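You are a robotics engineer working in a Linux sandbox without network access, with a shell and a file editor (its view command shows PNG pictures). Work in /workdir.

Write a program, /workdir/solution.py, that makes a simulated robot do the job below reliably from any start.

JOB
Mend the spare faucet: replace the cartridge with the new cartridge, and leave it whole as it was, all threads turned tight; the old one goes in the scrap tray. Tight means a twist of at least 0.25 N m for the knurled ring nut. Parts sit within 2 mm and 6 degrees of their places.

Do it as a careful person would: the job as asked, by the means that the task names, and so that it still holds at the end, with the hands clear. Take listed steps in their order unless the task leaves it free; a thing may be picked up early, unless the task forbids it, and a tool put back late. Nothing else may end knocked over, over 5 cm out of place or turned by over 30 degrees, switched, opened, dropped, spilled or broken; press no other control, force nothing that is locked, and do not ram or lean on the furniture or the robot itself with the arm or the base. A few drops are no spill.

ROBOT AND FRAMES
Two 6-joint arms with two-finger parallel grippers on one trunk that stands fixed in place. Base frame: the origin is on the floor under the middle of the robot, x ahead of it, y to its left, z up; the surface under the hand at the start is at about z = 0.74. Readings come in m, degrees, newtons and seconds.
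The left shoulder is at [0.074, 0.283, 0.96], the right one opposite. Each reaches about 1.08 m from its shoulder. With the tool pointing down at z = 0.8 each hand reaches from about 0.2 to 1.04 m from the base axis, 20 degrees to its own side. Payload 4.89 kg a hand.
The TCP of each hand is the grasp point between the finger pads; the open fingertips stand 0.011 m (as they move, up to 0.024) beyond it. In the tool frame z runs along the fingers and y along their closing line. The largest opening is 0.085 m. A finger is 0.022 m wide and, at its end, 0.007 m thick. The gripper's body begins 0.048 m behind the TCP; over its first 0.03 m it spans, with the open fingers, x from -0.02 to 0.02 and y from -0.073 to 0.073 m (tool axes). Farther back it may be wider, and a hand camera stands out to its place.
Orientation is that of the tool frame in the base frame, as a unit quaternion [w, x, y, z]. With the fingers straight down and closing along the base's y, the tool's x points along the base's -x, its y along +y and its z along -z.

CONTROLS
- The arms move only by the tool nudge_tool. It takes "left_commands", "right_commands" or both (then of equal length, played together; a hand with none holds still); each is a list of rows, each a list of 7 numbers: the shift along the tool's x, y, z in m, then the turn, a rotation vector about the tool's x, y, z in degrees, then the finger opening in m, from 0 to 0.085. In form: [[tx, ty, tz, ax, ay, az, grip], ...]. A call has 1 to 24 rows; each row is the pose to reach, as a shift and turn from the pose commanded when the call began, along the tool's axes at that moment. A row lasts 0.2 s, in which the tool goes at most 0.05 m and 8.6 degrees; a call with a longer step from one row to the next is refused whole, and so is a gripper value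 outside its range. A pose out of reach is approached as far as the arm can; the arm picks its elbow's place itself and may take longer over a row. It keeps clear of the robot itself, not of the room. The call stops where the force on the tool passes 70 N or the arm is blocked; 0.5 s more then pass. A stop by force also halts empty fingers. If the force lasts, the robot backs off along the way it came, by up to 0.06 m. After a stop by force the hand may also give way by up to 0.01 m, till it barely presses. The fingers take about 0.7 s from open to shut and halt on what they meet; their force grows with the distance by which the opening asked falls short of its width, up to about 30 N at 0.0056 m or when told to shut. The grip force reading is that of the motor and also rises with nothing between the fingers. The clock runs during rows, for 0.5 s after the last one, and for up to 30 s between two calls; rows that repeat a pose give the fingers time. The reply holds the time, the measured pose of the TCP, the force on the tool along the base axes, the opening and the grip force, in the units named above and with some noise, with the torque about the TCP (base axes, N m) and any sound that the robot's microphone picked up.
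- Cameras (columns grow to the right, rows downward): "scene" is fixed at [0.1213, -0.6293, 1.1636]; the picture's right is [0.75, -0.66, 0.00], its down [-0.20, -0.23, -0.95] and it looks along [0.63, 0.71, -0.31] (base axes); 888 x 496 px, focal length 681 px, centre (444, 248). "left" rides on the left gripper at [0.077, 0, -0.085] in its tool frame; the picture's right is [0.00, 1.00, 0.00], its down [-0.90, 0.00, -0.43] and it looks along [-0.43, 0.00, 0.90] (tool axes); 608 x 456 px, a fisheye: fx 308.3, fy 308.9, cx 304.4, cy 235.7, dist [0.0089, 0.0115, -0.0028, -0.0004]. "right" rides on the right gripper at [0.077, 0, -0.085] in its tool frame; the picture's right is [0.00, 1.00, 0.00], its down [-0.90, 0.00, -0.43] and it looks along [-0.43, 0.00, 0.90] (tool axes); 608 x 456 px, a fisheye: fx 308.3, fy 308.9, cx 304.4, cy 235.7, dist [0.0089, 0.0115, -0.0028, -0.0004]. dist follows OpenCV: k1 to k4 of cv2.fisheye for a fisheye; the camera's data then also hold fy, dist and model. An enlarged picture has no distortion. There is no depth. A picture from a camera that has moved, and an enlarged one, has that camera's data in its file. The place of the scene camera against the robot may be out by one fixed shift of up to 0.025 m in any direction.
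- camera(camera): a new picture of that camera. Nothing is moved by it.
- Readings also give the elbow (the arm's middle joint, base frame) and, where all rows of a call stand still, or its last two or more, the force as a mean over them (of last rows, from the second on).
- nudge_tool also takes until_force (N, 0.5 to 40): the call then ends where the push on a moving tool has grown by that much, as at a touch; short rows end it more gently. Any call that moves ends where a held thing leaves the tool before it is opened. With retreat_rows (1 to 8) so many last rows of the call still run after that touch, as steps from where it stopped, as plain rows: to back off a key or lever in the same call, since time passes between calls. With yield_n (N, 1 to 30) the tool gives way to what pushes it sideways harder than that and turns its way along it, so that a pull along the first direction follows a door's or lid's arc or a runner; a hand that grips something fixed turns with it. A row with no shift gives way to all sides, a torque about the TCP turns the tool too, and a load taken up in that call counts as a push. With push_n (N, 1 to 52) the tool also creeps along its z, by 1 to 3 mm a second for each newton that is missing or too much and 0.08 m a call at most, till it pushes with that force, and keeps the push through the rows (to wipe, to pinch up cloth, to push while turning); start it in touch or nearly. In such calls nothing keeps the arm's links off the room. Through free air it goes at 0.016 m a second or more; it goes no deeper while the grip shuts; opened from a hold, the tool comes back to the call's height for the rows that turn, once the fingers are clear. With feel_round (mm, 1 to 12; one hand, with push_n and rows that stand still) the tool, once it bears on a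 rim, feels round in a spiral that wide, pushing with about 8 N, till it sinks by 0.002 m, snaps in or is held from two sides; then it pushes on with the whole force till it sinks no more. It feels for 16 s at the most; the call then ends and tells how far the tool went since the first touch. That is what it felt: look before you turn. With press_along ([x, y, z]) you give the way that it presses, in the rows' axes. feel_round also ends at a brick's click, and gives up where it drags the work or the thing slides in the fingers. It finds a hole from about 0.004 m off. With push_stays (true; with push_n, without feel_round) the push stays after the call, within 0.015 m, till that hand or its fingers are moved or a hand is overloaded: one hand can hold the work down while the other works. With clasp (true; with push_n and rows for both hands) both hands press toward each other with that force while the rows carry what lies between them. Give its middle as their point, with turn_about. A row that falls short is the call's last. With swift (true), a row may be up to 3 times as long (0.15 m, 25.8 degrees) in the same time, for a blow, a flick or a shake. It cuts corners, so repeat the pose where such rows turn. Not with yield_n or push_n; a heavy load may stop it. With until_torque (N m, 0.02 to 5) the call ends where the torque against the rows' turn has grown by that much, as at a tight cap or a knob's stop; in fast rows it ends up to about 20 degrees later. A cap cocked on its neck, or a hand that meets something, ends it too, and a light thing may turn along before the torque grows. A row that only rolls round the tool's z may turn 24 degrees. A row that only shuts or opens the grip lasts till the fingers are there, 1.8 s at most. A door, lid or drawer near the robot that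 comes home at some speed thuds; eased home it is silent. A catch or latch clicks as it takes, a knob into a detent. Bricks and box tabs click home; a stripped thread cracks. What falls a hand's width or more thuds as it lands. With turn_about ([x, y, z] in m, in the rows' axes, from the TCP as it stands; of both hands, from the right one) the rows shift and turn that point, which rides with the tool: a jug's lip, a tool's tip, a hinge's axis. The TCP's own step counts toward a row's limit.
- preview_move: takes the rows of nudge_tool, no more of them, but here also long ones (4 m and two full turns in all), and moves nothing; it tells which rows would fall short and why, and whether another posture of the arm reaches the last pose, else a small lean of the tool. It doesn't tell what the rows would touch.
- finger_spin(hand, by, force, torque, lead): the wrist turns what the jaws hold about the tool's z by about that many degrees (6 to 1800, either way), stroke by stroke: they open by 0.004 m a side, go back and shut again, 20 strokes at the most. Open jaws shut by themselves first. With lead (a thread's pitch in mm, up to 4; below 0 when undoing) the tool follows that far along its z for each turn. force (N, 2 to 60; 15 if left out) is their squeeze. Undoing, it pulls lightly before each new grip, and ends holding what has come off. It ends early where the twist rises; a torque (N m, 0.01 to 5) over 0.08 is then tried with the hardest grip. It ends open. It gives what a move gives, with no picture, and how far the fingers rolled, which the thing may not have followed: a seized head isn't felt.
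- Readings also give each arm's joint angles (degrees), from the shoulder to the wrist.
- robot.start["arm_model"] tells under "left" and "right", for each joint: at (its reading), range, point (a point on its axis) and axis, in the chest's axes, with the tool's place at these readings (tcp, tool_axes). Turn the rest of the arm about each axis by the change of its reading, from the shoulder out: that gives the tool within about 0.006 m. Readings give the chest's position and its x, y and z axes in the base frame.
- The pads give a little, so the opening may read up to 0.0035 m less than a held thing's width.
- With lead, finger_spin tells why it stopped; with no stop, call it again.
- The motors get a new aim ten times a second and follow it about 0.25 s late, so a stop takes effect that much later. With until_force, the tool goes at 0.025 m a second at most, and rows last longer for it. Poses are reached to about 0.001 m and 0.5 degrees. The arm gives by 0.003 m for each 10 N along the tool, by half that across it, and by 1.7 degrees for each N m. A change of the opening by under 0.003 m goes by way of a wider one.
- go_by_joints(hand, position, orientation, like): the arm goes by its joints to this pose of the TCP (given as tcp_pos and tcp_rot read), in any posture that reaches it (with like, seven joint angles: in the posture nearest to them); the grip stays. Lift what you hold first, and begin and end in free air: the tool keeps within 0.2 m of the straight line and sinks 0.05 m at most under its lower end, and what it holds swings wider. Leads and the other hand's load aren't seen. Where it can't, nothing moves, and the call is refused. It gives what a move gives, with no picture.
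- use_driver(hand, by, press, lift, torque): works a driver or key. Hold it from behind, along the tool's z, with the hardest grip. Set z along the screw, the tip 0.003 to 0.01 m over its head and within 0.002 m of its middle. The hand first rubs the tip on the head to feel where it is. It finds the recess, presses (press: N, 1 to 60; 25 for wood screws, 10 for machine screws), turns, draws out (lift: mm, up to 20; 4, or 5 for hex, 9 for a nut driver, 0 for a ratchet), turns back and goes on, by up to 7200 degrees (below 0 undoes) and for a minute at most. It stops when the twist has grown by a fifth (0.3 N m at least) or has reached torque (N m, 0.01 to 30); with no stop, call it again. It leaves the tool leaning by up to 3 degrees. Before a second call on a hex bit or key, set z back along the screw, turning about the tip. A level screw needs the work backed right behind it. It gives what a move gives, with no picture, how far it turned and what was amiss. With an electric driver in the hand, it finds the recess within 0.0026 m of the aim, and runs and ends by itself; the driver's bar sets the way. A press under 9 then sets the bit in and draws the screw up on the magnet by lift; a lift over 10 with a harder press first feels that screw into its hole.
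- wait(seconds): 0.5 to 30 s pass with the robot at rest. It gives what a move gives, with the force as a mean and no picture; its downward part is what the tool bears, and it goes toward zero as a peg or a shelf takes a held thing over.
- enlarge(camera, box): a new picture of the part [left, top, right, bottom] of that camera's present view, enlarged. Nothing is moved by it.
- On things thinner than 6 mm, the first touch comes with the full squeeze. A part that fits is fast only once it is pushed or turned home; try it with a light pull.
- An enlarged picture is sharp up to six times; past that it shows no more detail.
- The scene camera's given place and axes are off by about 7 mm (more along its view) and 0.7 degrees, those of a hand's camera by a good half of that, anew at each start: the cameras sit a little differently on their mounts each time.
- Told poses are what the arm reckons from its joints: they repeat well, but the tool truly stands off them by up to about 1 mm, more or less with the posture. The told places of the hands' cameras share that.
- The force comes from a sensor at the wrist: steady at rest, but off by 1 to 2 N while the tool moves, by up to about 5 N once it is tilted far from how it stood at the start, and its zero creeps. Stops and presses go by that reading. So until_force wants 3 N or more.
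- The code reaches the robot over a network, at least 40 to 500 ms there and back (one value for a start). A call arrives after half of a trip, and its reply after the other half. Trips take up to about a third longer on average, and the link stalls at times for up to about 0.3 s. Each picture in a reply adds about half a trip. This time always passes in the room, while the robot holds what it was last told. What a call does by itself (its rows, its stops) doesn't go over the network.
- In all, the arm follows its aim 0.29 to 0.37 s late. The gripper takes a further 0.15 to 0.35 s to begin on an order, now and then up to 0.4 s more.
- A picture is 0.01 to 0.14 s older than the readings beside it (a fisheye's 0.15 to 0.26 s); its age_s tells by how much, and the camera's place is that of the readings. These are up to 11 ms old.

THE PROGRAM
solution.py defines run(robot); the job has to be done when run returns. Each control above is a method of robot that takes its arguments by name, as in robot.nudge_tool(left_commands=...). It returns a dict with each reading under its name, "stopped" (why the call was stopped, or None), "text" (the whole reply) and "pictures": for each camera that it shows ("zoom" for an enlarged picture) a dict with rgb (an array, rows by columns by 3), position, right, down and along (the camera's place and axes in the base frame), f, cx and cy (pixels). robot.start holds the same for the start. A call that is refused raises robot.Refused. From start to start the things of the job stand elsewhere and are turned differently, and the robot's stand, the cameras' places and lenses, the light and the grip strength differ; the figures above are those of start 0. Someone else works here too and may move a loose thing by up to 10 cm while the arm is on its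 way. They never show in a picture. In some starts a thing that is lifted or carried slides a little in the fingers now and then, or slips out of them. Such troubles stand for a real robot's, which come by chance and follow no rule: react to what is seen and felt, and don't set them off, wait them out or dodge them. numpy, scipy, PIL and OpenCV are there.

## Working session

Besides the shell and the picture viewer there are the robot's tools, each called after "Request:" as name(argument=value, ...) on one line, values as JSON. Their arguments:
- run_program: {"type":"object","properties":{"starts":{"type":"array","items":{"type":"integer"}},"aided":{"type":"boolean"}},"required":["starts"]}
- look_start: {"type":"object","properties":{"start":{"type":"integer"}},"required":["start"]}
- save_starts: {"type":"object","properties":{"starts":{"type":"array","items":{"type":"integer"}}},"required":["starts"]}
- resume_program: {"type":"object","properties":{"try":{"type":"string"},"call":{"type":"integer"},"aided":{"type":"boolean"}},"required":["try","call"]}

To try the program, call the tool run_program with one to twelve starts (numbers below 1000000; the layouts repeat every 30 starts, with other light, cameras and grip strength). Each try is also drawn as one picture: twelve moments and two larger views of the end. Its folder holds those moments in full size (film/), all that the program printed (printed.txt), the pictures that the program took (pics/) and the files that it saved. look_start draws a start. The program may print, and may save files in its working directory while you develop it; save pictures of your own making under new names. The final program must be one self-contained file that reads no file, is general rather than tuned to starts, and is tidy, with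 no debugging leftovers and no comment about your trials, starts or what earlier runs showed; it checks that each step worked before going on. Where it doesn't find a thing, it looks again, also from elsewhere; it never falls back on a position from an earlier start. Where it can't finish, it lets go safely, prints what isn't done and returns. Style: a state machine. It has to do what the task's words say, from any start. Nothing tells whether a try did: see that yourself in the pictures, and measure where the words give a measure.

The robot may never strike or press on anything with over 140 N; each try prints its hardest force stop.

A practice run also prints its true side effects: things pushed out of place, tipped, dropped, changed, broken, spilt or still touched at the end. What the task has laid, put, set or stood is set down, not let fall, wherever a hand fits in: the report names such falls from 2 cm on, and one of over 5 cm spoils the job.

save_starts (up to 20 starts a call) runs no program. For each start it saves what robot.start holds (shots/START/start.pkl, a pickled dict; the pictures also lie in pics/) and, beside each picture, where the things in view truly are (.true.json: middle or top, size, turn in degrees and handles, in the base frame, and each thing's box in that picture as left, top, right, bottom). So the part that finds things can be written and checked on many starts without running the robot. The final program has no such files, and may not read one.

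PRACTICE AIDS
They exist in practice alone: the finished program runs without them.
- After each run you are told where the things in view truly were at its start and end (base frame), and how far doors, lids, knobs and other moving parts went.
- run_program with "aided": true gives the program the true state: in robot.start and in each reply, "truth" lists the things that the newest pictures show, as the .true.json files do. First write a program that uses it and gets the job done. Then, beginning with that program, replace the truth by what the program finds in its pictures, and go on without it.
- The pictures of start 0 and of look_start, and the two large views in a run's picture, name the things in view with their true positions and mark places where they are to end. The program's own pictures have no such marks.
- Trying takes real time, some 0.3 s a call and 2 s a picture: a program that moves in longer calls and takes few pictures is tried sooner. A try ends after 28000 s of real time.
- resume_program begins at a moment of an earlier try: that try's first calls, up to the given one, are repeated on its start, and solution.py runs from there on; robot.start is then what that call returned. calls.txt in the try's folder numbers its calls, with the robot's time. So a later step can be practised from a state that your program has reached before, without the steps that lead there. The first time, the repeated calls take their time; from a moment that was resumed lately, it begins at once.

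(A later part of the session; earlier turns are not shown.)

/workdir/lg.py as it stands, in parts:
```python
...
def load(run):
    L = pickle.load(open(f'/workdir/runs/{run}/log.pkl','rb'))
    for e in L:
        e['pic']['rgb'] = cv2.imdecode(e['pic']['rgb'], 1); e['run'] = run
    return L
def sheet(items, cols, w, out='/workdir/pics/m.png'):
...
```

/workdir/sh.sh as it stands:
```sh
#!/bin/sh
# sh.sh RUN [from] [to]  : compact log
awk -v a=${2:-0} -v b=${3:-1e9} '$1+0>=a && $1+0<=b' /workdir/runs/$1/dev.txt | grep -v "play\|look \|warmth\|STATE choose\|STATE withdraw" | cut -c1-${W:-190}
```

```bash
cd /workdir; for r in 34 39 44; do echo == $r; grep STOP runs/025_start$r/dev.txt | awk '{for(i=1;i<=NF;i++) if($i=="lean" && $(i+1)>25) print}' | cut -c1-140; done; grep -A1 "glance ring\|part ring" runs/025_start44/dev.txt | grep warmth | head -12 | tr '\n' ' '; echo; W=170 ./sh.sh 025_start34 | grep "TROUBLE\|PLAN\|IDENT\|spot\|load" | awk '!($2=="PLAN" && p=="PLAN"){print} {p=$2}' | cut -c1-165
```

```text
== 34
 205.1     play 23 {'until_force': 6} STOP l p[440.2 138.6 797.1] yaw -89.0 lean 71 w 47.6 F[ 13.7 -14.    6.1] Tz -1.11
 526.7     play 16 {'until_force': 4} STOP r p[462.1 -24.2 799.2] yaw 87.2 lean 65 w 23.7 F[-1.3  0.5  0.5] Tz 0.17
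 815.8     play 16 {'until_force': 4} STOP l p[460.8 -31.  805.1] yaw -89.5 lean 40 w 24.1 F[-0.4  2.2  0.5] Tz -0.01
 872.7     play 23 {'until_force': 6} STOP l p[440.3 176.9 797.2] yaw -89.4 lean 71 w 8.8 F[ 5.1 -4.1 -1. ] Tz -0.48
 952.4     play 17 {'until_force': 4} STOP l p[480.  -62.2 802.2] yaw -87.5 lean 34 w 23.7 F[ 1.3 -1.7  0.9] Tz -0.09
1079.5     play 17 {'until_force': 4} STOP l p[460.3 -80.5 775.6] yaw -89.1 lean 45 w 47.6 F[ 1.3 -2.2  1.3] Tz -0.11
1213.4     play 17 {'until_force': 4} STOP r p[480.3 -91.3 765.9] yaw 90.0 lean 45 w 48.0 F[ 0.3 -0.3  1.9] Tz 0.07
1460.4     play 16 {'until_force': 4} STOP l p[439.8 -35.3 824.1] yaw -90.0 lean 65 w 20.0 F[ 3.4 -2.6  1.6] Tz -0.34
== 39
 376.1     play 23 {'until_force': 6} STOP l p[440.9  99.5 797. ] yaw -88.7 lean 69 w 8.8 F[-1.5 -5.   7.7] Tz 0.17
 480.3     play 16 {'until_force': 4} STOP l p[ 599.  -152.2  802.4] yaw -83.3 lean 30 w 23.7 F[ 0.8 -1.2  2.5] Tz -0.02
== 44
 367.7     play 23 {'until_force': 6} STOP l p[442.3 161.5 797. ] yaw -88.6 lean 69 w 8.7 F[0.8 6.7 0.7] Tz -0.08
 467.9     play 17 {'until_force': 4} STOP l p[519.3 -72.6 803.6] yaw -83.9 lean 30 w 23.6 F[0.5 0.8 0.6] Tz -0.02
 614.7     play 16 {'until_force': 4} STOP l p[417.6  86.1 774.2] yaw -87.6 lean 45 w 47.5 F[ 0.9 -1.4  1.8] Tz 0.18
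 223.7   warmth -0.02  226.2   warmth 0.72  562.8   warmth 0.66  628.6   warmth 0.05  631.0   warmth 0.03  633.4   warmth -0.1  635.8   warmth 0.12  638.2   warmth -0.03  645.2   warmth 0.56  662.4   warmth 0.09  669.1   warmth 0.06  671.5   warmth 0.03 
  69.6 TROUBLE Dropped('injected drop of the lever') T[[0.61, 0.252, 0.764] y37.0 t180 z0.753]
  85.7   IDENT lever 0.89 (582.5 231.5 771.2 y-144.1 t180.0) mid[608.8 250.5 760.3] T[[0.61, 0.252, 0.764] y37.0 t180 z0.753] 6.2s
 115.2 TROUBLE Dropped('injected drop of the dome') T[[0.552, 0.005, 0.757] y19.0 t0 z0.74]
 127.1   IDENT dome 0.86 (551.1 3.6 740.0 y-0.2 t0.0) mid[551.1   3.6 756.4] T[[0.552, 0.005, 0.757] y19.0 t0 z0.74] 2.3s
 205.8 TROUBLE Setback('the left arm was stopped: stopped in row 1 (left hand): the force on the tool passed its limit at 70 N (the readings are from after the stop)
 229.3   IDENT ring nut 0.85 (435.8 175.0 758.0 y0.0 t180.0) mid[435.8 175.  749. ] T[[0.437, 0.177, 0.749] y29.0 t180 z0.74] 3.1s
 269.9 TROUBLE Dropped('injected drop of the old cartridge') T[[0.69, -0.07, 0.787] y19.0 t0 z0.752]
 286.0   IDENT old cartridge 0.84 (689.4 -71.0 751.3 y18.2 t0.0) mid[689.4 -71.  785.8] T[[0.69, -0.07, 0.787] y19.0 t0 z0.752] 9.7s
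 299.8   PLAN right [ 0.   0.  46.5] 0.024 p [ 0.689 -0.071  0.814] yaw 74 lean [0. 0. 0.] j7 56 pad [ 0.  0. 16.] stance 0 0.7s
 337.4   load (0.0 0.0 62.2 y-122.3 t180.0) world (511.2 -74.0 938.6 y-57.5 t0.0) match 0.56 T[[0.51, -0.074, 0.973] y-57.0 t0 z0.938] 0.9s
 337.4   spot (480.0 -80.0 740.0 y-30.0 t0.0) [-0. -0.  0.] j7 3 0.3s
 363.8   IDENT old cartridge 0.82 (479.9 -79.9 740.0 y150.6 t0.0) mid[479.9 -79.9 774.5] T[[0.479, -0.081, 0.775] y-29.0 t0 z0.74] 10.3s
 376.8 TROUBLE Setback('the old cartridge is not where it was') T[[0.479, -0.081, 0.775] y-29.0 t0 z0.74]
 389.5   IDENT old cartridge 0.83 (479.6 -80.0 740.0 y149.9 t0.0) mid[479.6 -80.  774.5] T[[0.479, -0.081, 0.775] y-29.0 t0 z0.74] 9.9s
 402.1 TROUBLE Setback('the old cartridge is not where it was') T[[0.479, -0.081, 0.775] y-29.0 t0 z0.74]
 415.3   IDENT old cartridge 0.83 (479.6 -80.1 740.0 y149.2 t0.0) mid[479.6 -80.1 774.5] T[[0.479, -0.081, 0.775] y-29.0 t0 z0.74] 9.6s
 447.7 TROUBLE Dropped('the old cartridge slipped out of the fingers') T[[0.465, -0.138, 0.758] y228.0 t90 z0.736]
 470.6   IDENT old cartridge 0.73 (486.9 -109.8 757.4 y-42.0 t90.0) mid[ 463.8 -135.4  757.4] T[[0.463, -0.136, 0.758] y228.0 t90 z0.734] 9.5s
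 470.6   PLAN right [ 0.   0.  46.5] 0.024 p [ 0.451 -0.156  0.773] yaw 45 lean [28. -7.  0.] j7 40 pad [-4.  0. 20.] stance 0 0.2s
 513.3   load (-47.5 0.6 40.0 y-56.4 t115.4) world (558.6 -3.4 960.3 y-123.2 t64.9) match 0.76 T[[0.526, -0.004, 0.976] y197.0 t65 z0.938] 1.2s
 513.3   spot (460.0 -40.0 740.0 y-60.0 t0.0) [-65.   4.   0.] j7 21 0.3s
 557.4   IDENT old cartridge 0.87 (459.8 -41.2 740.0 y122.9 t0.0) mid[459.8 -41.2 774.5] T[[0.461, -0.04, 0.775] y-58.0 t0 z0.74] 8.4s
 598.8   load (-1.3 0.6 78.0 y0.3 t179.6) world (810.4 -328.6 862.2 y179.3 t0.8) match 0.83 T[[0.81, -0.329, 0.896] y0.0 t0 z0.86] 0.7s
 629.6   IDENT new cartridge 0.86 (724.0 143.5 740.0 y66.6 t0.0) mid[724.  143.5 774.5] T[[0.725, 0.145, 0.775] y248.0 t0 z0.74] 9.5s
 660.9 TROUBLE Dropped('the new cartridge slipped out of the fingers') T[[0.646, 0.156, 0.759] y102.0 t101 z0.731]
 683.4   IDENT new cartridge 0.86 (666.8 152.8 767.3 y-96.1 t107.4) mid[634.1 156.4 757. ] T[[0.635, 0.158, 0.757] y84.0 t108 z0.727] 9.6s
 683.4   PLAN left [ 0.   0.  46.5] 0.024 p [0.616 0.158 0.768] yaw -6 lean [ -1. -10.   0.] j7 7 pad [-4. -0. 16.] stance 90 0.1s
 727.3   load (-50.2 -0.0 9.2 y-89.9 t82.3) world (560.1 -73.5 991.9 y-90.4 t97.9) match 0.23 T[[0.527, -0.073, 0.987] y93.0 t99 z0.961] 0.9s
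 727.3   spot (506.4 -102.2 760.3 y-130.0 t90.0) [5. 6. 0.] j7 -1 0.4s
 759.3   IDENT new cartridge 0.78 (508.8 -100.8 760.3 y-129.2 t90.0) mid[482.1 -78.9 760.3] T[[0.482, -0.08, 0.76] y231.0 t90 z0.74] 5.1s
 767.5   PLAN left [ 0.   0.  46.5] 0.024 p [ 0.464 -0.064  0.772] yaw -39 lean [-28. -35.   0.] j7 -1 pad [-0.  0. 16.] stance 0 0.2s
 802.3   load (-38.7 -0.0 62.0 y-89.7 t139.8) world (549.0 -3.9 938.0 y-90.2 t40.2) match 0.57 T[[0.523, -0.004, 0.972] y265.0 t43 z0.933] 0.7s
 802.3   spot (460.0 -20.0 740.0 y-180.0 t0.0) [40.  1.  0.] j7 -36 0.3s
 835.0   IDENT new cartridge 0.84 (458.5 -24.2 740.0 y-7.0 t0.0) mid[458.5 -24.2 774.5] T[[0.46, -0.023, 0.775] y173.0 t0 z0.74] 5.0s
 879.4 TROUBLE Dropped('injected drop of the new cartridge') T[[0.444, 0.136, 0.761] y86.0 t84 z0.739]
 893.0   IDENT new cartridge 0.78 (440.6 100.1 757.5 y121.3 t84.6) mid[443.  134.3 760.8] T[[0.444, 0.136, 0.761] y86.0 t84 z0.739] 4.8s
 893.0   PLAN left [ 0.   0.  46.5] 0.024 p [0.449 0.156 0.779] yaw 92 lean [-30.  15.   0.] j7 89 pad [ 0.  0. 20.] stance 0 1.0s
 940.2   load (18.1 0.0 58.5 y-165.0 t146.1) world (493.1 -74.5 941.8 y-15.0 t33.7) match 0.40 T[[0.513, -0.074, 0.97] y-11.0 t32 z0.929] 0.8s
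 940.2   spot (480.0 -80.0 740.0 y-100.0 t0.0) [-34.  -2.   0.] j7 -57 0.3s
 973.8   IDENT new cartridge 0.85 (481.7 -84.5 740.1 y80.5 t0.0) mid[481.7 -84.5 774.6] T[[0.481, -0.085, 0.775] y261.0 t0 z0.74] 4.3s
1008.7   load (-0.0 -0.0 75.3 y-0.0 t180.0) world (691.0 -6.8 864.2 y-161.1 t0.0) match 0.41 T[[0.691, -0.007, 0.899] y19.0 t0 z0.864] 0.6s
1029.6   PLAN left [0. 0. 9.] 0.0475 p [0.436 0.186 0.766] yaw -88 lean [-45.  -1.   0.] j7 -103 pad [ 4.  0. 20.] stance 90 0.4s
1066.4   load (1.2 -0.5 16.6 y67.9 t45.2) world (507.6 -76.0 983.5 y111.7 t134.7) match 0.87 T[[0.513, -0.075, 0.98] y158.0 t135 z0.95] 0.4s
1066.4   spot (460.0 -91.0 763.8 y0.0 t90.0) [-45.  -1.   0.] j7 -56 0.5s
1119.3   IDENT ring nut 0.86 (477.0 -89.4 764.0 y1.4 t90.0) mid[477.3 -98.4 764. ] T[[0.478, -0.097, 0.764] y92.0 t90 z0.736] 1.5s
1119.3   PLAN right [0. 0. 9.] 0.0475 p [ 0.478 -0.115  0.775] yaw -89 lean [45.  1.  0.] j7 -88 pad [ 4. -0. 20.] stance 0 0.2s
1131.3 TROUBLE Setback('the ring nut is not where it was') T[[0.478, -0.097, 0.764] y92.0 t90 z0.736]
1161.0   IDENT ring nut 0.94 (477.1 -89.9 764.0 y1.6 t90.0) mid[477.3 -98.9 764. ] T[[0.478, -0.097, 0.764] y92.0 t90 z0.736] 1.8s
1161.0   PLAN right [0. 0. 9.] 0.0475 p [ 0.478 -0.116  0.775] yaw -88 lean [45.  1.  0.] j7 -88 pad [ 4. -0. 20.] stance 0 0.2s
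1200.8   load (10.6 0.0 26.1 y179.8 t135.0) world (499.3 -74.5 973.6 y-0.1 t44.7) match 0.40 T[[0.506, -0.075, 0.98] y172.0 t45 z0.954] 0.4s
1200.8   spot (480.0 -80.0 740.0 y90.0 t0.0) [45. -0.  0.] j7 85 0.3s
1233.8   IDENT ring nut 0.87 (480.6 -79.0 741.2 y-0.1 t0.0) mid[480.6 -79.  750.2] T[[0.48, -0.08, 0.749] y258.0 t0 z0.74] 1.8s
1265.5   load (0.0 0.0 23.7 y140.1 t180.0) world (689.8 -8.8 916.0 y58.6 t0.2) match 0.40 T[[0.69, -0.009, 0.924] y-43.0 t1 z0.915] 0.3s
1388.8   load (0.0 0.0 27.9 y-79.8 t180.0) world (689.7 -8.8 911.2 y-81.1 t0.3) match 0.60 T[[0.691, -0.008, 0.927] y-62.0 t0 z0.911] 0.4s
1407.4   PLAN left [-72.    0.   15.5] 0.0184 p [0.653 0.282 0.771] yaw 36 lean [-38.  53.   0.] j7 12 pad [-8. -0. 20.] stance 50 0.1s
1447.4   load (36.7 0.0 78.6 y-0.0 t65.0) world (472.9 -75.5 922.1 y-179.2 t115.2) match 0.48 T[[0.495, -0.075, 0.95] y0.0 t116 z0.896] 0.7s
1447.4   spot (440.0 -91.6 756.6 y-90.0 t50.0) [-65.  -0.   0.] j7 -58 0.3s
1489.3   IDENT lever 0.81 (451.8 -75.1 740.1 y-93.4 t0.0) mid[453.7 -42.8 751.1] T[[0.452, -0.043, 0.751] y267.0 t0 z0.74] 9.6s
1531.8   load (0.0 0.0 24.0 y-180.0 t180.0) world (690.5 -10.7 915.2 y18.2 t0.4) match 0.42 T[[0.659, -0.021, 0.924] y18.0 t1 z0.912] 0.8s
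```

```bash
cd /workdir; cat > ov.py <<'E'
import sys,pickle,cv2,lg
run=sys.argv[1]; V=pickle.load(open(f'/workdir/runs/{run}/ov.pkl','rb')); L=lg.load(run)
want=[int(x) for x in sys.argv[2].split(',')]; ims=[]
for n in want:
    o=[v for v in V if v[0]==n]
    ims.append((f'{n} {o[-1][1]}',cv2.imdecode(o[-1][2],1)) if o and len(sys.argv)<4 else (n,L[n]['pic']['rgb']))
lg.sheet(ims,min(4,len(ims)),440)
E
grep -n "look\|TROUBLE" runs/025_start44/dev.txt | awk '$2>620 && $2<665' | tr -s ' ' | cut -c1-40 | tr '\n' ';'; echo; grep "look\|TROUBLE" runs/025_start34/dev.txt | grep -B2 "not where" | tr -s ' ' | cut -c1-60
```

```text
370: 626.1 look 63 left wide;372: 628.6 look 64 left zoom;375: 631.0 look 65 left zoom;378: 633.4 look 66 left zoom;381: 635.8 look 67 left zoom;384: 638.2 look 68 left zoom;388: 642.8 look 69 left wide;390: 645.2 look 70 left zoom;394: 650.1 look 71 left zoom;396: 653.3 look 72 left zoom;405: 659.1 look 73 left zoom;407: 662.4 look 74 left zoom;410: 662.4 TROUBLE Setback('the ring nut;
 363.8 look 43 right zoom
 376.8 look 44 right zoom
 376.8 TROUBLE Setback('the old cartridge is not where it wa
--
 389.5 look 48 right zoom
 402.1 look 49 right zoom
 402.1 TROUBLE Setback('the old cartridge is not where it wa
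--
1128.3 look 144 right zoom
1131.3 look 145 right zoom
1131.3 TROUBLE Setback('the ring nut is not where it was') T
```

```bash
cd /workdir; python3 ov.py 025_start44 64,70,73,74 raw; grep -A2 "look 44 \|look 49 " runs/025_start34/dev.txt | cut -c1-150; grep -h warmth runs/025_start*/dev.txt -B1 | grep -A1 "glance old\|IDENT old\|glance new\|IDENT new" | grep -v "^--" | awk '{if($2=="warmth") print p, $3; else p=$2" "$3" "$5" "$10}' | awk '$3>0.55' | tr '\n' ';'
```

```text
 376.8   look 44 right zoom
 376.8   part old cartridge 0.88 (479.3 -79.8 740.1 y150.4 t0.0) mid[479.3 -79.8 774.6] T[[0.479, -0.081, 0.775] y-29.0 t0 z0.74] 1.2s
 376.8   warmth 0.11
--
 402.1   look 49 right zoom
 402.1   part old cartridge 0.87 (479.4 -79.9 740.4 y150.5 t0.0) mid[479.4 -79.9 774.9] T[[0.479, -0.081, 0.775] y-29.0 t0 z0.74] 1.1s
 402.1   warmth 0.12
glance old 0.76 t0.3) 0.14;IDENT old 0.84 t0.0) 0.21;glance old 0.69 t0.3) 0.18;IDENT old 0.82 t0.0) 0.14;glance old 0.69 t0.5) 0.18;IDENT old 0.83 t0.0) 0.15;glance old 0.69 t0.3) 0.2;IDENT old 0.83 t0.0) 0.19;glance old 0.61 t90.8) 0.3;IDENT old 0.73 t90.0) 0.32;glance old 0.66 t0.6) 0.2;IDENT old 0.87 t0.0) 0.21;glance new 0.74 t0.3) -0.7;IDENT new 0.86 t0.0) -0.68;IDENT new 0.86 t107.4) -0.67;glance new 0.68 t89.9) -0.62;IDENT new 0.78 t90.0) -0.61;glance new 0.85 t0.3) -0.71;IDENT new 0.84 t0.0) -0.7;glance new 0.77 t84.6) -0.65;IDENT new 0.78 t84.6) -0.66;glance new 0.79 t0.1) -0.69;IDENT new 0.85 t0.0) -0.65;glance new 0.66 t1.3) -0.28;IDENT new 0.84 t0.0) -0.38;glance new 0.64 t89.0) -0.56;IDENT new 0.80 t90.0) -0.56;IDENT new 0.79 t0.0) -0.53;glance new 0.69 t2.3) -0.18;IDENT new 0.80 t0.0) -0.48;glance new 0.67 t89.5) -0.62;IDENT new 0.81 t90.0) -0.63;glance new 0.70 t0.2) -0.7;IDENT new 0.84 t0.0) -0.63;glance new 0.76 t0.6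) -0.22;IDENT new 0.87 t0.0) -0.42;
```

View /workdir/pics/m.png

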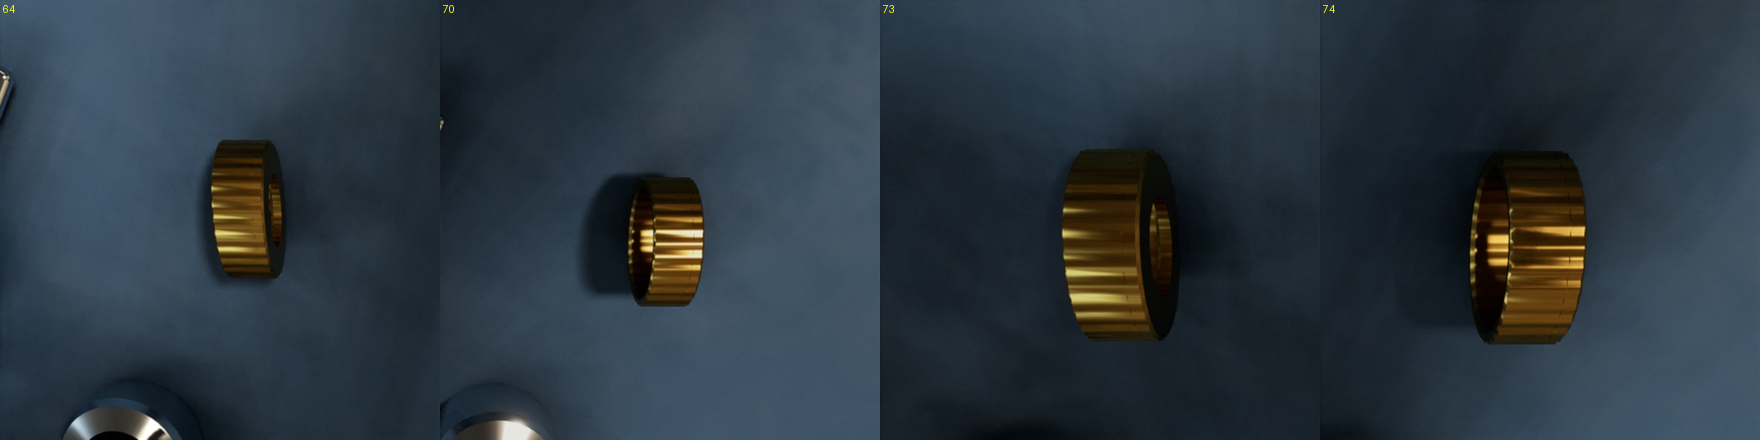

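```bash
cd /workdir; python3 ov.py 025_start44 66,67,68,79,80,84,85,86
```

```text
(no output)
```

View /workdir/pics/m.png

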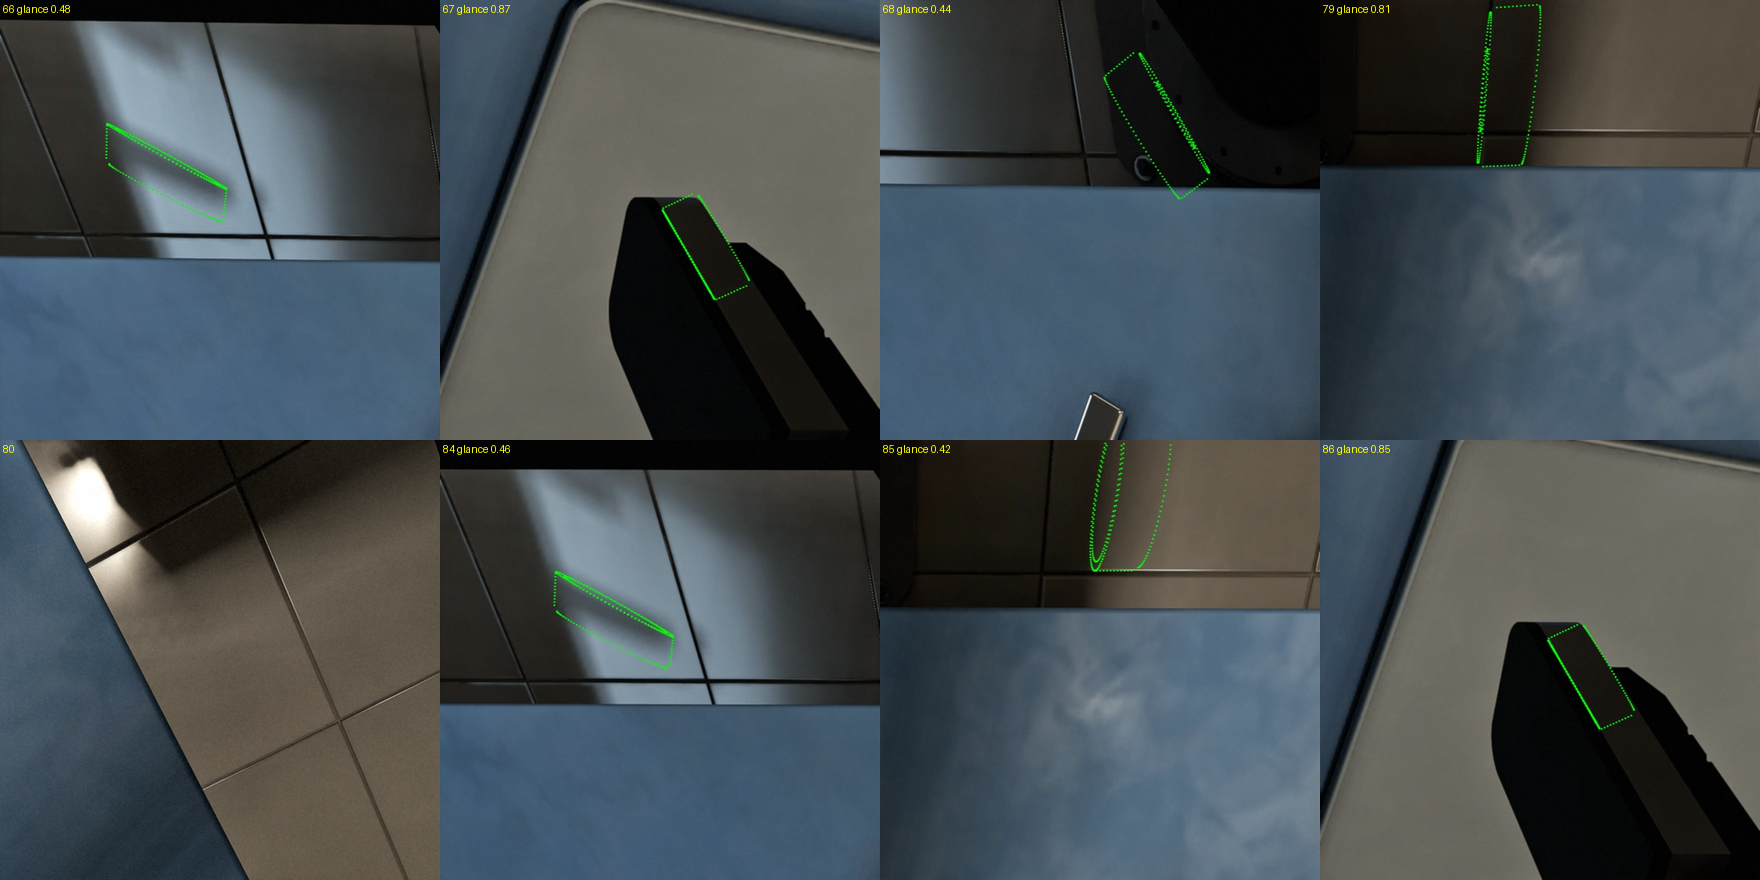

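```bash
cd /workdir && ls && cat build.sh && wc -l src/*.py && cat src/p1_geom.py src/p2_parts.py
```

```text
base.py
build.sh
cal.pkl
cfg.py
dev.py
dv.py
e.py
fallback_v1.py
lg.py
mont.py
o1.txt
o2.txt
ov.py
pics
runs
sh.sh
shots
solution.py
src
src_v1
start0
t1.py
t2.py
t3.py
t4.py
t5.py
t6.py
t7.py
t8.py
t9.py
tl.py
u1.py
u2.py
u3.py
u4.py
u5.py
u6.py
u7.py
v1.py
v2.py
v3.py
x_drop.py
x_slip.py
#!/bin/sh
# usage: build.sh [extra dev files]
cd /workdir; cat src/p*.py "$@" > solution.py; python3 -c "exec(open('solution.py').read().split('# ======== DEV')[0])" && wc -l solution.py
  178 src/p1_geom.py
  110 src/p2_parts.py
  142 src/p3_view.py
  240 src/p4_find.py
  234 src/p5_hand.py
  138 src/p6_plan.py
  675 src/p7_job.py
 1717 total
import collections
import functools
import itertools
import math

import cv2
import numpy as np
from scipy.spatial import cKDTree
from scipy.spatial.transform import Rotation

MM = 0.001
TABLE = 0.74
UP = np.array([0.0, 0.0, 1.0])
SURE = 0.62


# ---------------------------------------------------------------- geometry

def turn(vector):
    """Rotation matrix of a rotation vector in degrees."""
    return cv2.Rodrigues(np.radians(np.asarray(vector, float)))[0]


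def turn_vector(matrix):
    return Rotation.from_matrix(matrix).as_rotvec(degrees=True)


def about_z(degrees):
    return turn([0, 0, degrees])


def wrap(degrees, period=360.0):
    return (degrees + period / 2) % period - period / 2


def bearing(vector):
    return math.degrees(math.atan2(vector[1], vector[0]))


def length(vector):
    return float(np.linalg.norm(vector))


def aligning(start, end):
    """The least rotation that takes one unit vector to another."""
    axis = np.cross(start, end)
    return turn(axis / (length(axis) + 1e-12) * math.degrees(math.atan2(length(axis), start @ end)))


class Pose:
    """A rigid placing: origin p and axes R (columns)."""

    def __init__(self, p=(0, 0, 0), R=None):
        self.p = np.array(p, float)
        self.R = np.eye(3) if R is None else np.array(R, float)

    def __mul__(self, other):
        return Pose(self.p + self.R @ other.p, self.R @ other.R)

    def inverse(self):
        return Pose(-self.R.T @ self.p, self.R.T)

    def carry(self, points):
        return np.asarray(points, float) @ self.R.T + self.p

    def local(self, points):
        return (np.asarray(points, float) - self.p) @ self.R

    def shifted(self, shift, spin=(0, 0, 0)):
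        """Shifted, and turned about its own origin, along the outer axes."""
        return Pose(self.p + shift, turn(spin) @ self.R)

    @property
    def yaw(self):
        return bearing(self.R[:, 0])

    @property
    def tilt(self):
        return math.degrees(math.acos(np.clip(self.R[2, 2], -1, 1)))


# ---------------------------------------------------------------- shapes

class Lathe:
    """A turned piece, given by its closed (radius, height) section in mm."""
    CELL = 0.25 * MM

    def __init__(self, section, rings=None):
        self.section = np.array(section, float) * MM
        self.rings = self.section if rings is None else np.array(rings, float).reshape(-1, 2) * MM
        self.low = self.section[:, 1].min() - 2 * self.CELL
        cells = (self.section - [0, self.low]) / self.CELL
        solid = np.zeros(np.ceil(cells.max(0)[::-1]).astype(int) + 3, np.uint8)
        cv2.fillPoly(solid, [np.round(cells).astype(np.int32)], 1)
        self.solid = cv2.erode(solid, np.ones((3, 3), np.uint8), borderType=cv2.BORDER_REPLICATE) > 0

    def contains(self, points):
        column = (np.hypot(points[..., 0], points[..., 1]) / self.CELL + 0.5).astype(int)
        row = ((points[..., 2] - self.low) / self.CELL + 0.5).astype(int)
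        return self.solid[np.clip(row, 0, len(self.solid) - 1), np.minimum(column, self.solid.shape[1] - 1)]

    def outline(self, eye, spacing):
        for radius, height in self.rings:
            angle = np.linspace(0, 2 * np.pi, int(2 * np.pi * radius / spacing), endpoint=False)
            cos, sin = np.cos(angle), np.sin(angle)
            yield np.c_[radius * cos, radius * sin, height + 0 * cos], np.c_[-sin, cos, 0 * cos]
        distance, toward = math.hypot(eye[0], eye[1]), math.atan2(eye[1], eye[0])
        for (r0, z0), (r1, z1) in zip(self.section, self.section[1:]):
            if z1 - z0 > 4 * MM and r0 == r1 and 0 < r0 < distance:
                for angle in toward + math.acos(r0 / distance) * np.array([-1, 1]):
                    x, y = r0 * math.cos(angle), r0 * math.sin(angle)
                    yield segment([x, y, z0], [x, y, z1], spacing)

    def hull(self):
        angle = np.radians(np.arange(0, 360, 22.5))
        section = np.vstack([np.linspace(a, b, 1 + int(length(b - a) / (10 * MM)), endpoint=False)
                             for a, b in zip(self.section, self.section[1:])])
        return np.vstack([np.c_[r * np.cos(angle), r * np.sin(angle), z + 0 * angle] for r, z in section])


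class Block:
    """A box, given by its spans in mm; the edges that show are 'all', 'none', the 'top' face's or the 'front' one's."""

    def __init__(self, x, y, z, edges='all'):
        self.spans, self.edges = np.array([x, y, z], float) * MM, edges

    def contains(self, points):
        inside = np.ones(points.shape[:-1], bool)
        for axis, (low, high) in enumerate(self.spans):
            inside &= (points[..., axis] > low + 0.2 * MM) & (points[..., axis] < high - 0.2 * MM)
        return inside

    def outline(self, eye, spacing):
        sight = UP if self.edges == 'top' else eye - self.spans.mean(1)
        axis = np.abs(sight).argmax()
        face = self.spans[axis, int(sight[axis] > 0)]
        for a, b in itertools.combinations(np.array(list(itertools.product(*self.spans))), 2):
            if (a != b).sum() == 1 and (self.edges == 'all' or self.edges != 'none' and a[axis] == b[axis] == face):
                yield segment(a, b, spacing)

    def hull(self):
        ticks = [np.linspace(low, high, 2 + int((high - low) / (10 * MM))) for low, high in self.spans]
        return np.array(list(itertools.product(*ticks)))


def segment(start, end, spacing):
    start, span = np.array(start, float), np.subtract(end, start)
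    count = max(1, round(length(span) / spacing))
    return start + np.outer((np.arange(count) + 0.5) / count, span), np.tile(span / length(span), (count, 1))


class Shape:
    """Pieces, each with its pose in the shape's frame."""
    SIGHT = np.r_[np.arange(1.2, 50, 1.6), np.arange(50, 200, 4.0)] * MM

    def __init__(self, *pieces):
        self.pieces = [piece if isinstance(piece, tuple) else (piece, Pose()) for piece in pieces]
        self.hull = np.vstack([place.carry(piece.hull()) for piece, place in self.pieces])

    def joined(self, other, pose):
        return Shape(*self.pieces, *[(piece, pose * place) for piece, place in other.pieces])

    def hides(self, points, eye):
        rays = eye - points
        rays /= np.linalg.norm(rays, axis=1, keepdims=True)
        hidden = np.zeros(len(points), bool)
        for piece, place in self.pieces:
            path = place.local(points)[:, None] + self.SIGHT[:, None] * (rays @ place.R)[:, None]
            hidden |= piece.contains(path).any(1)
        return hidden

    def edges(self, eye, spacing):
        """Points on the edges that the shape turns to the eye, with their directions."""
        found = [(place.carry(points), along @ place.R.T) for piece, place in self.pieces
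                 for points, along in piece.outline(place.local(eye), spacing)]
        points, along = (np.vstack(column) for column in zip(*found))
        seen = ~self.hides(points, eye)
        return points[seen], along[seen]


# ---------------------------------------------------------------- the faucet and its parts
# Each frame has z up from the foot of the thing; spout and handle point along -x.

def disc(radius, x, y, z):
    return Lathe([(0, -1), (radius, -1), (radius, 0), (0, 0)], [(radius, 0)]), Pose(np.array([x, y, z]) * MM)


def bar(radius, start, end):
    """A round bar in the plane y = 0."""
    start, span = np.array(start, float), np.subtract(end, start)
    section = [(0, 0), (radius, 0), (radius, length(span)), (0, length(span))]
    return Lathe(section, []), Pose(start * MM, turn([0, math.degrees(math.atan2(span[0], span[2])), 0]))


def rim(x, y, height):
    """The four walls of a tray."""
    walls = [((-x / 2, x / 2), (side * y / 2 - 1, side * y / 2 + 1)) for side in (-1, 1)]
    walls += [((side * x / 2 - 1, side * x / 2 + 1), (-y / 2, y / 2)) for side in (-1, 1)]
    return Shape(*[Block(*wall, (0, height), 'top') for wall in walls])


class Grip:
    """A place to hold a part by (mm), its width there, and the closing line unless any round its axis will do."""

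    def __init__(self, point, width, line=None):
        self.point, self.width, self.line = np.array(point) * MM, width * MM, line
        self.opening = max(0.045, self.width + 0.018)


class Part:
    """A part of the faucet and the way to handle it; lengths are given in mm.

    seat: height of its foot when fitted; entry: how far above that it first engages;
    grips: the one for fitting it, then those for turning it up; poses: the ways it may lie, as turns from upright;
    leans: turns from which it tips upright by itself; period: the turn after which it looks the same, 0 if round;
    sure: the match at which it counts as seen."""

    def __init__(self, name, shape, seat, entry, grips, poses, leans=(), period=0, snaps=False, sure=SURE):
        self.name, self.shape, self.period, self.snaps, self.sure = name, shape, period, snaps, sure
        self.grip, *self.spare_grips = grips
        self.seat, self.entry = Pose(UP * seat * MM), entry * MM
        self.middle = UP * shape.hull[:, 2].max() / 2
        self.radius = np.linalg.norm(shape.hull - self.middle, axis=1).max()
        self.rests = [self.resting(about_z(yaw) @ pose) for pose in [np.eye(3), *poses]
                      for yaw in (range(0, 360, 15) if period == 360 or abs(pose[2, 2]) < 0.9 else [0])]
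        rolled = [pose @ about_z(spin) for pose in poses for spin in (range(0, 360, 10) if pose is ON_EDGE else [0])]
        self.stances = [self.resting(orientation) for orientation in [np.eye(3), *leans, *rolled]]
        self.stance_ups = np.array([stance.R[2] for stance in self.stances])
        self.stance_heights = np.array([stance.p[2] for stance in self.stances])

    def resting(self, orientation):
        """Its pose on the table in that orientation, with its middle over the origin."""
        middle = orientation @ self.middle
        return Pose([-middle[0], -middle[1], TABLE - (self.shape.hull @ orientation[2]).min()], orientation)

    def yaws(self, step):
        return np.arange(0, self.period, step) if self.period else [0]


ON_EDGE, INVERTED = turn([0, 90, 0]), turn([180, 0, 0])
BODY = Shape(
    Block((-85, 44.7), (-85, 85), (0, 9), 'top'),
    Lathe([(0, 9), (26.5, 9), (26.5, 98.5), (25, 100), (20.7, 100), (20.7, 111), (19.7, 112), (18.3, 111),
           (18.3, 84), (0, 84)], [(26.5, 98.5), (20.7, 111), (18.3, 111)]),
    bar(11.5, (-22, 0, 47), (-116, 0, 70.5)),
    Block((-131, -112), (-11, 11), (52, 82), 'none'))
CARTRIDGE = Shape(
    Lathe([(0, 0), (16, 0), (17.5, 1.5), (17.5, 35.5), (12, 35.5), (12, 48.4), (0, 48.4)],
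          [(17.5, 1.5), (17.5, 29.5), (17.5, 35.5), (12, 48.4)]),
    Block((-4.5, 4.5), (-4.5, 4.5), (48.4, 69)),
    Block((-2.3, 2.3), (17, 20.3), (20.7, 26.3)),
    Block((-2.3, 2.3), (-20.3, -17), (20.7, 26.3)))
OLD, NEW = (Part(name, CARTRIDGE, seat=84, entry=28, period=180, sure=sure, poses=[ON_EDGE],
                 grips=[Grip((0, 0, 60), 9, (0, 1, 0)), Grip((0, 0, 46.5), 24)])
            for name, sure in (('old cartridge', SURE - 0.08), ('new cartridge', SURE)))
NUT = Part('ring nut', Shape(
    Lathe([(21, 0), (24, 0), (24, 16.5), (23, 18), (12.7, 18), (12.7, 14.5), (21, 14.5)],
          [(21, 0), (24, 0), (23, 18), (12.7, 18), (12.7, 14.5)])),
    seat=106, entry=16, poses=[ON_EDGE, INVERTED], grips=[Grip((0, 0, 8.5), 47.5), Grip((0, 0, 9), 47.5)])
DOME = Part('dome', Shape(
    Lathe([(24.4, 0), (26.5, 0), (26.5, 25), (24.5, 28.5), (15.25, 32.75), (13.25, 29.75), (24.4, 24.5)],
          [(24.4, 0), (26.5, 0), (26.5, 25), (24.5, 28.5), (15.25, 32.75), (13.25, 29.75), (24.4, 24.5)])),
    seat=100, entry=24, snaps=True, poses=[ON_EDGE, INVERTED], grips=[Grip((0, 0, 13), 52), Grip((0, 0, 14), 52)])
LEVER = Part('lever', Shape(
    Lathe([(0, 0), (21.7, 0), (21.7, 18.7), (18.75, 22), (0, 22)], [(21.7, 0), (21.7, 18.7), (18.75, 22)]),
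    Block((-86.5, -20), (-9.2, 9.2), (13, 18.5), 'front'),
    Block((-6.5, 6.5), (-6.5, 6.5), (-0.1, 0), 'top'),
    Block((-4.8, 4.8), (-4.8, 4.8), (-0.1, 0), 'top'),
    disc(2.3, -9, -4, 22), disc(2.3, -9, 4, 22)),
    seat=138, entry=16, period=360, snaps=True,
    poses=[INVERTED, turn([0, -8, 0]) @ turn([90, 0, 0]), turn([0, -8, 0]) @ turn([-90, 0, 0])],
    leans=[turn([0, -tilt, 0]) @ about_z(side) for tilt in (45, 50, 55) for side in range(90, 271, 15)],
    grips=[Grip((0, 0, 9), 43.6, (0, 1, 0)), Grip((0, 0, 10), 43.6, (0, 1, 0)), Grip((0, 0, 11), 22, (0, 0, 1)),
           Grip((-72, 0, 15.5), 18.4, (0, 1, 0)), Grip((-66, 0, 15.5), 6, (0, 0, 1))])
ASSEMBLY = [NEW, NUT, DOME, LEVER]
PITCH = 1.5 * MM
THREAD = 4.5 * MM

LEAFLET = Shape((Block((0, 327), (-210, 210), (-10, 0), 'top'), Pose(R=turn([0, -54, 0]))))
PARTS_TRAY = rim(328, 258, 13)
SCRAP_TRAY = rim(128, 108, 20)


def faucet_shape(parts):
    shape = BODY
    for part in parts:
        shape = shape.joined(part.shape, part.seat)
    return shape
```

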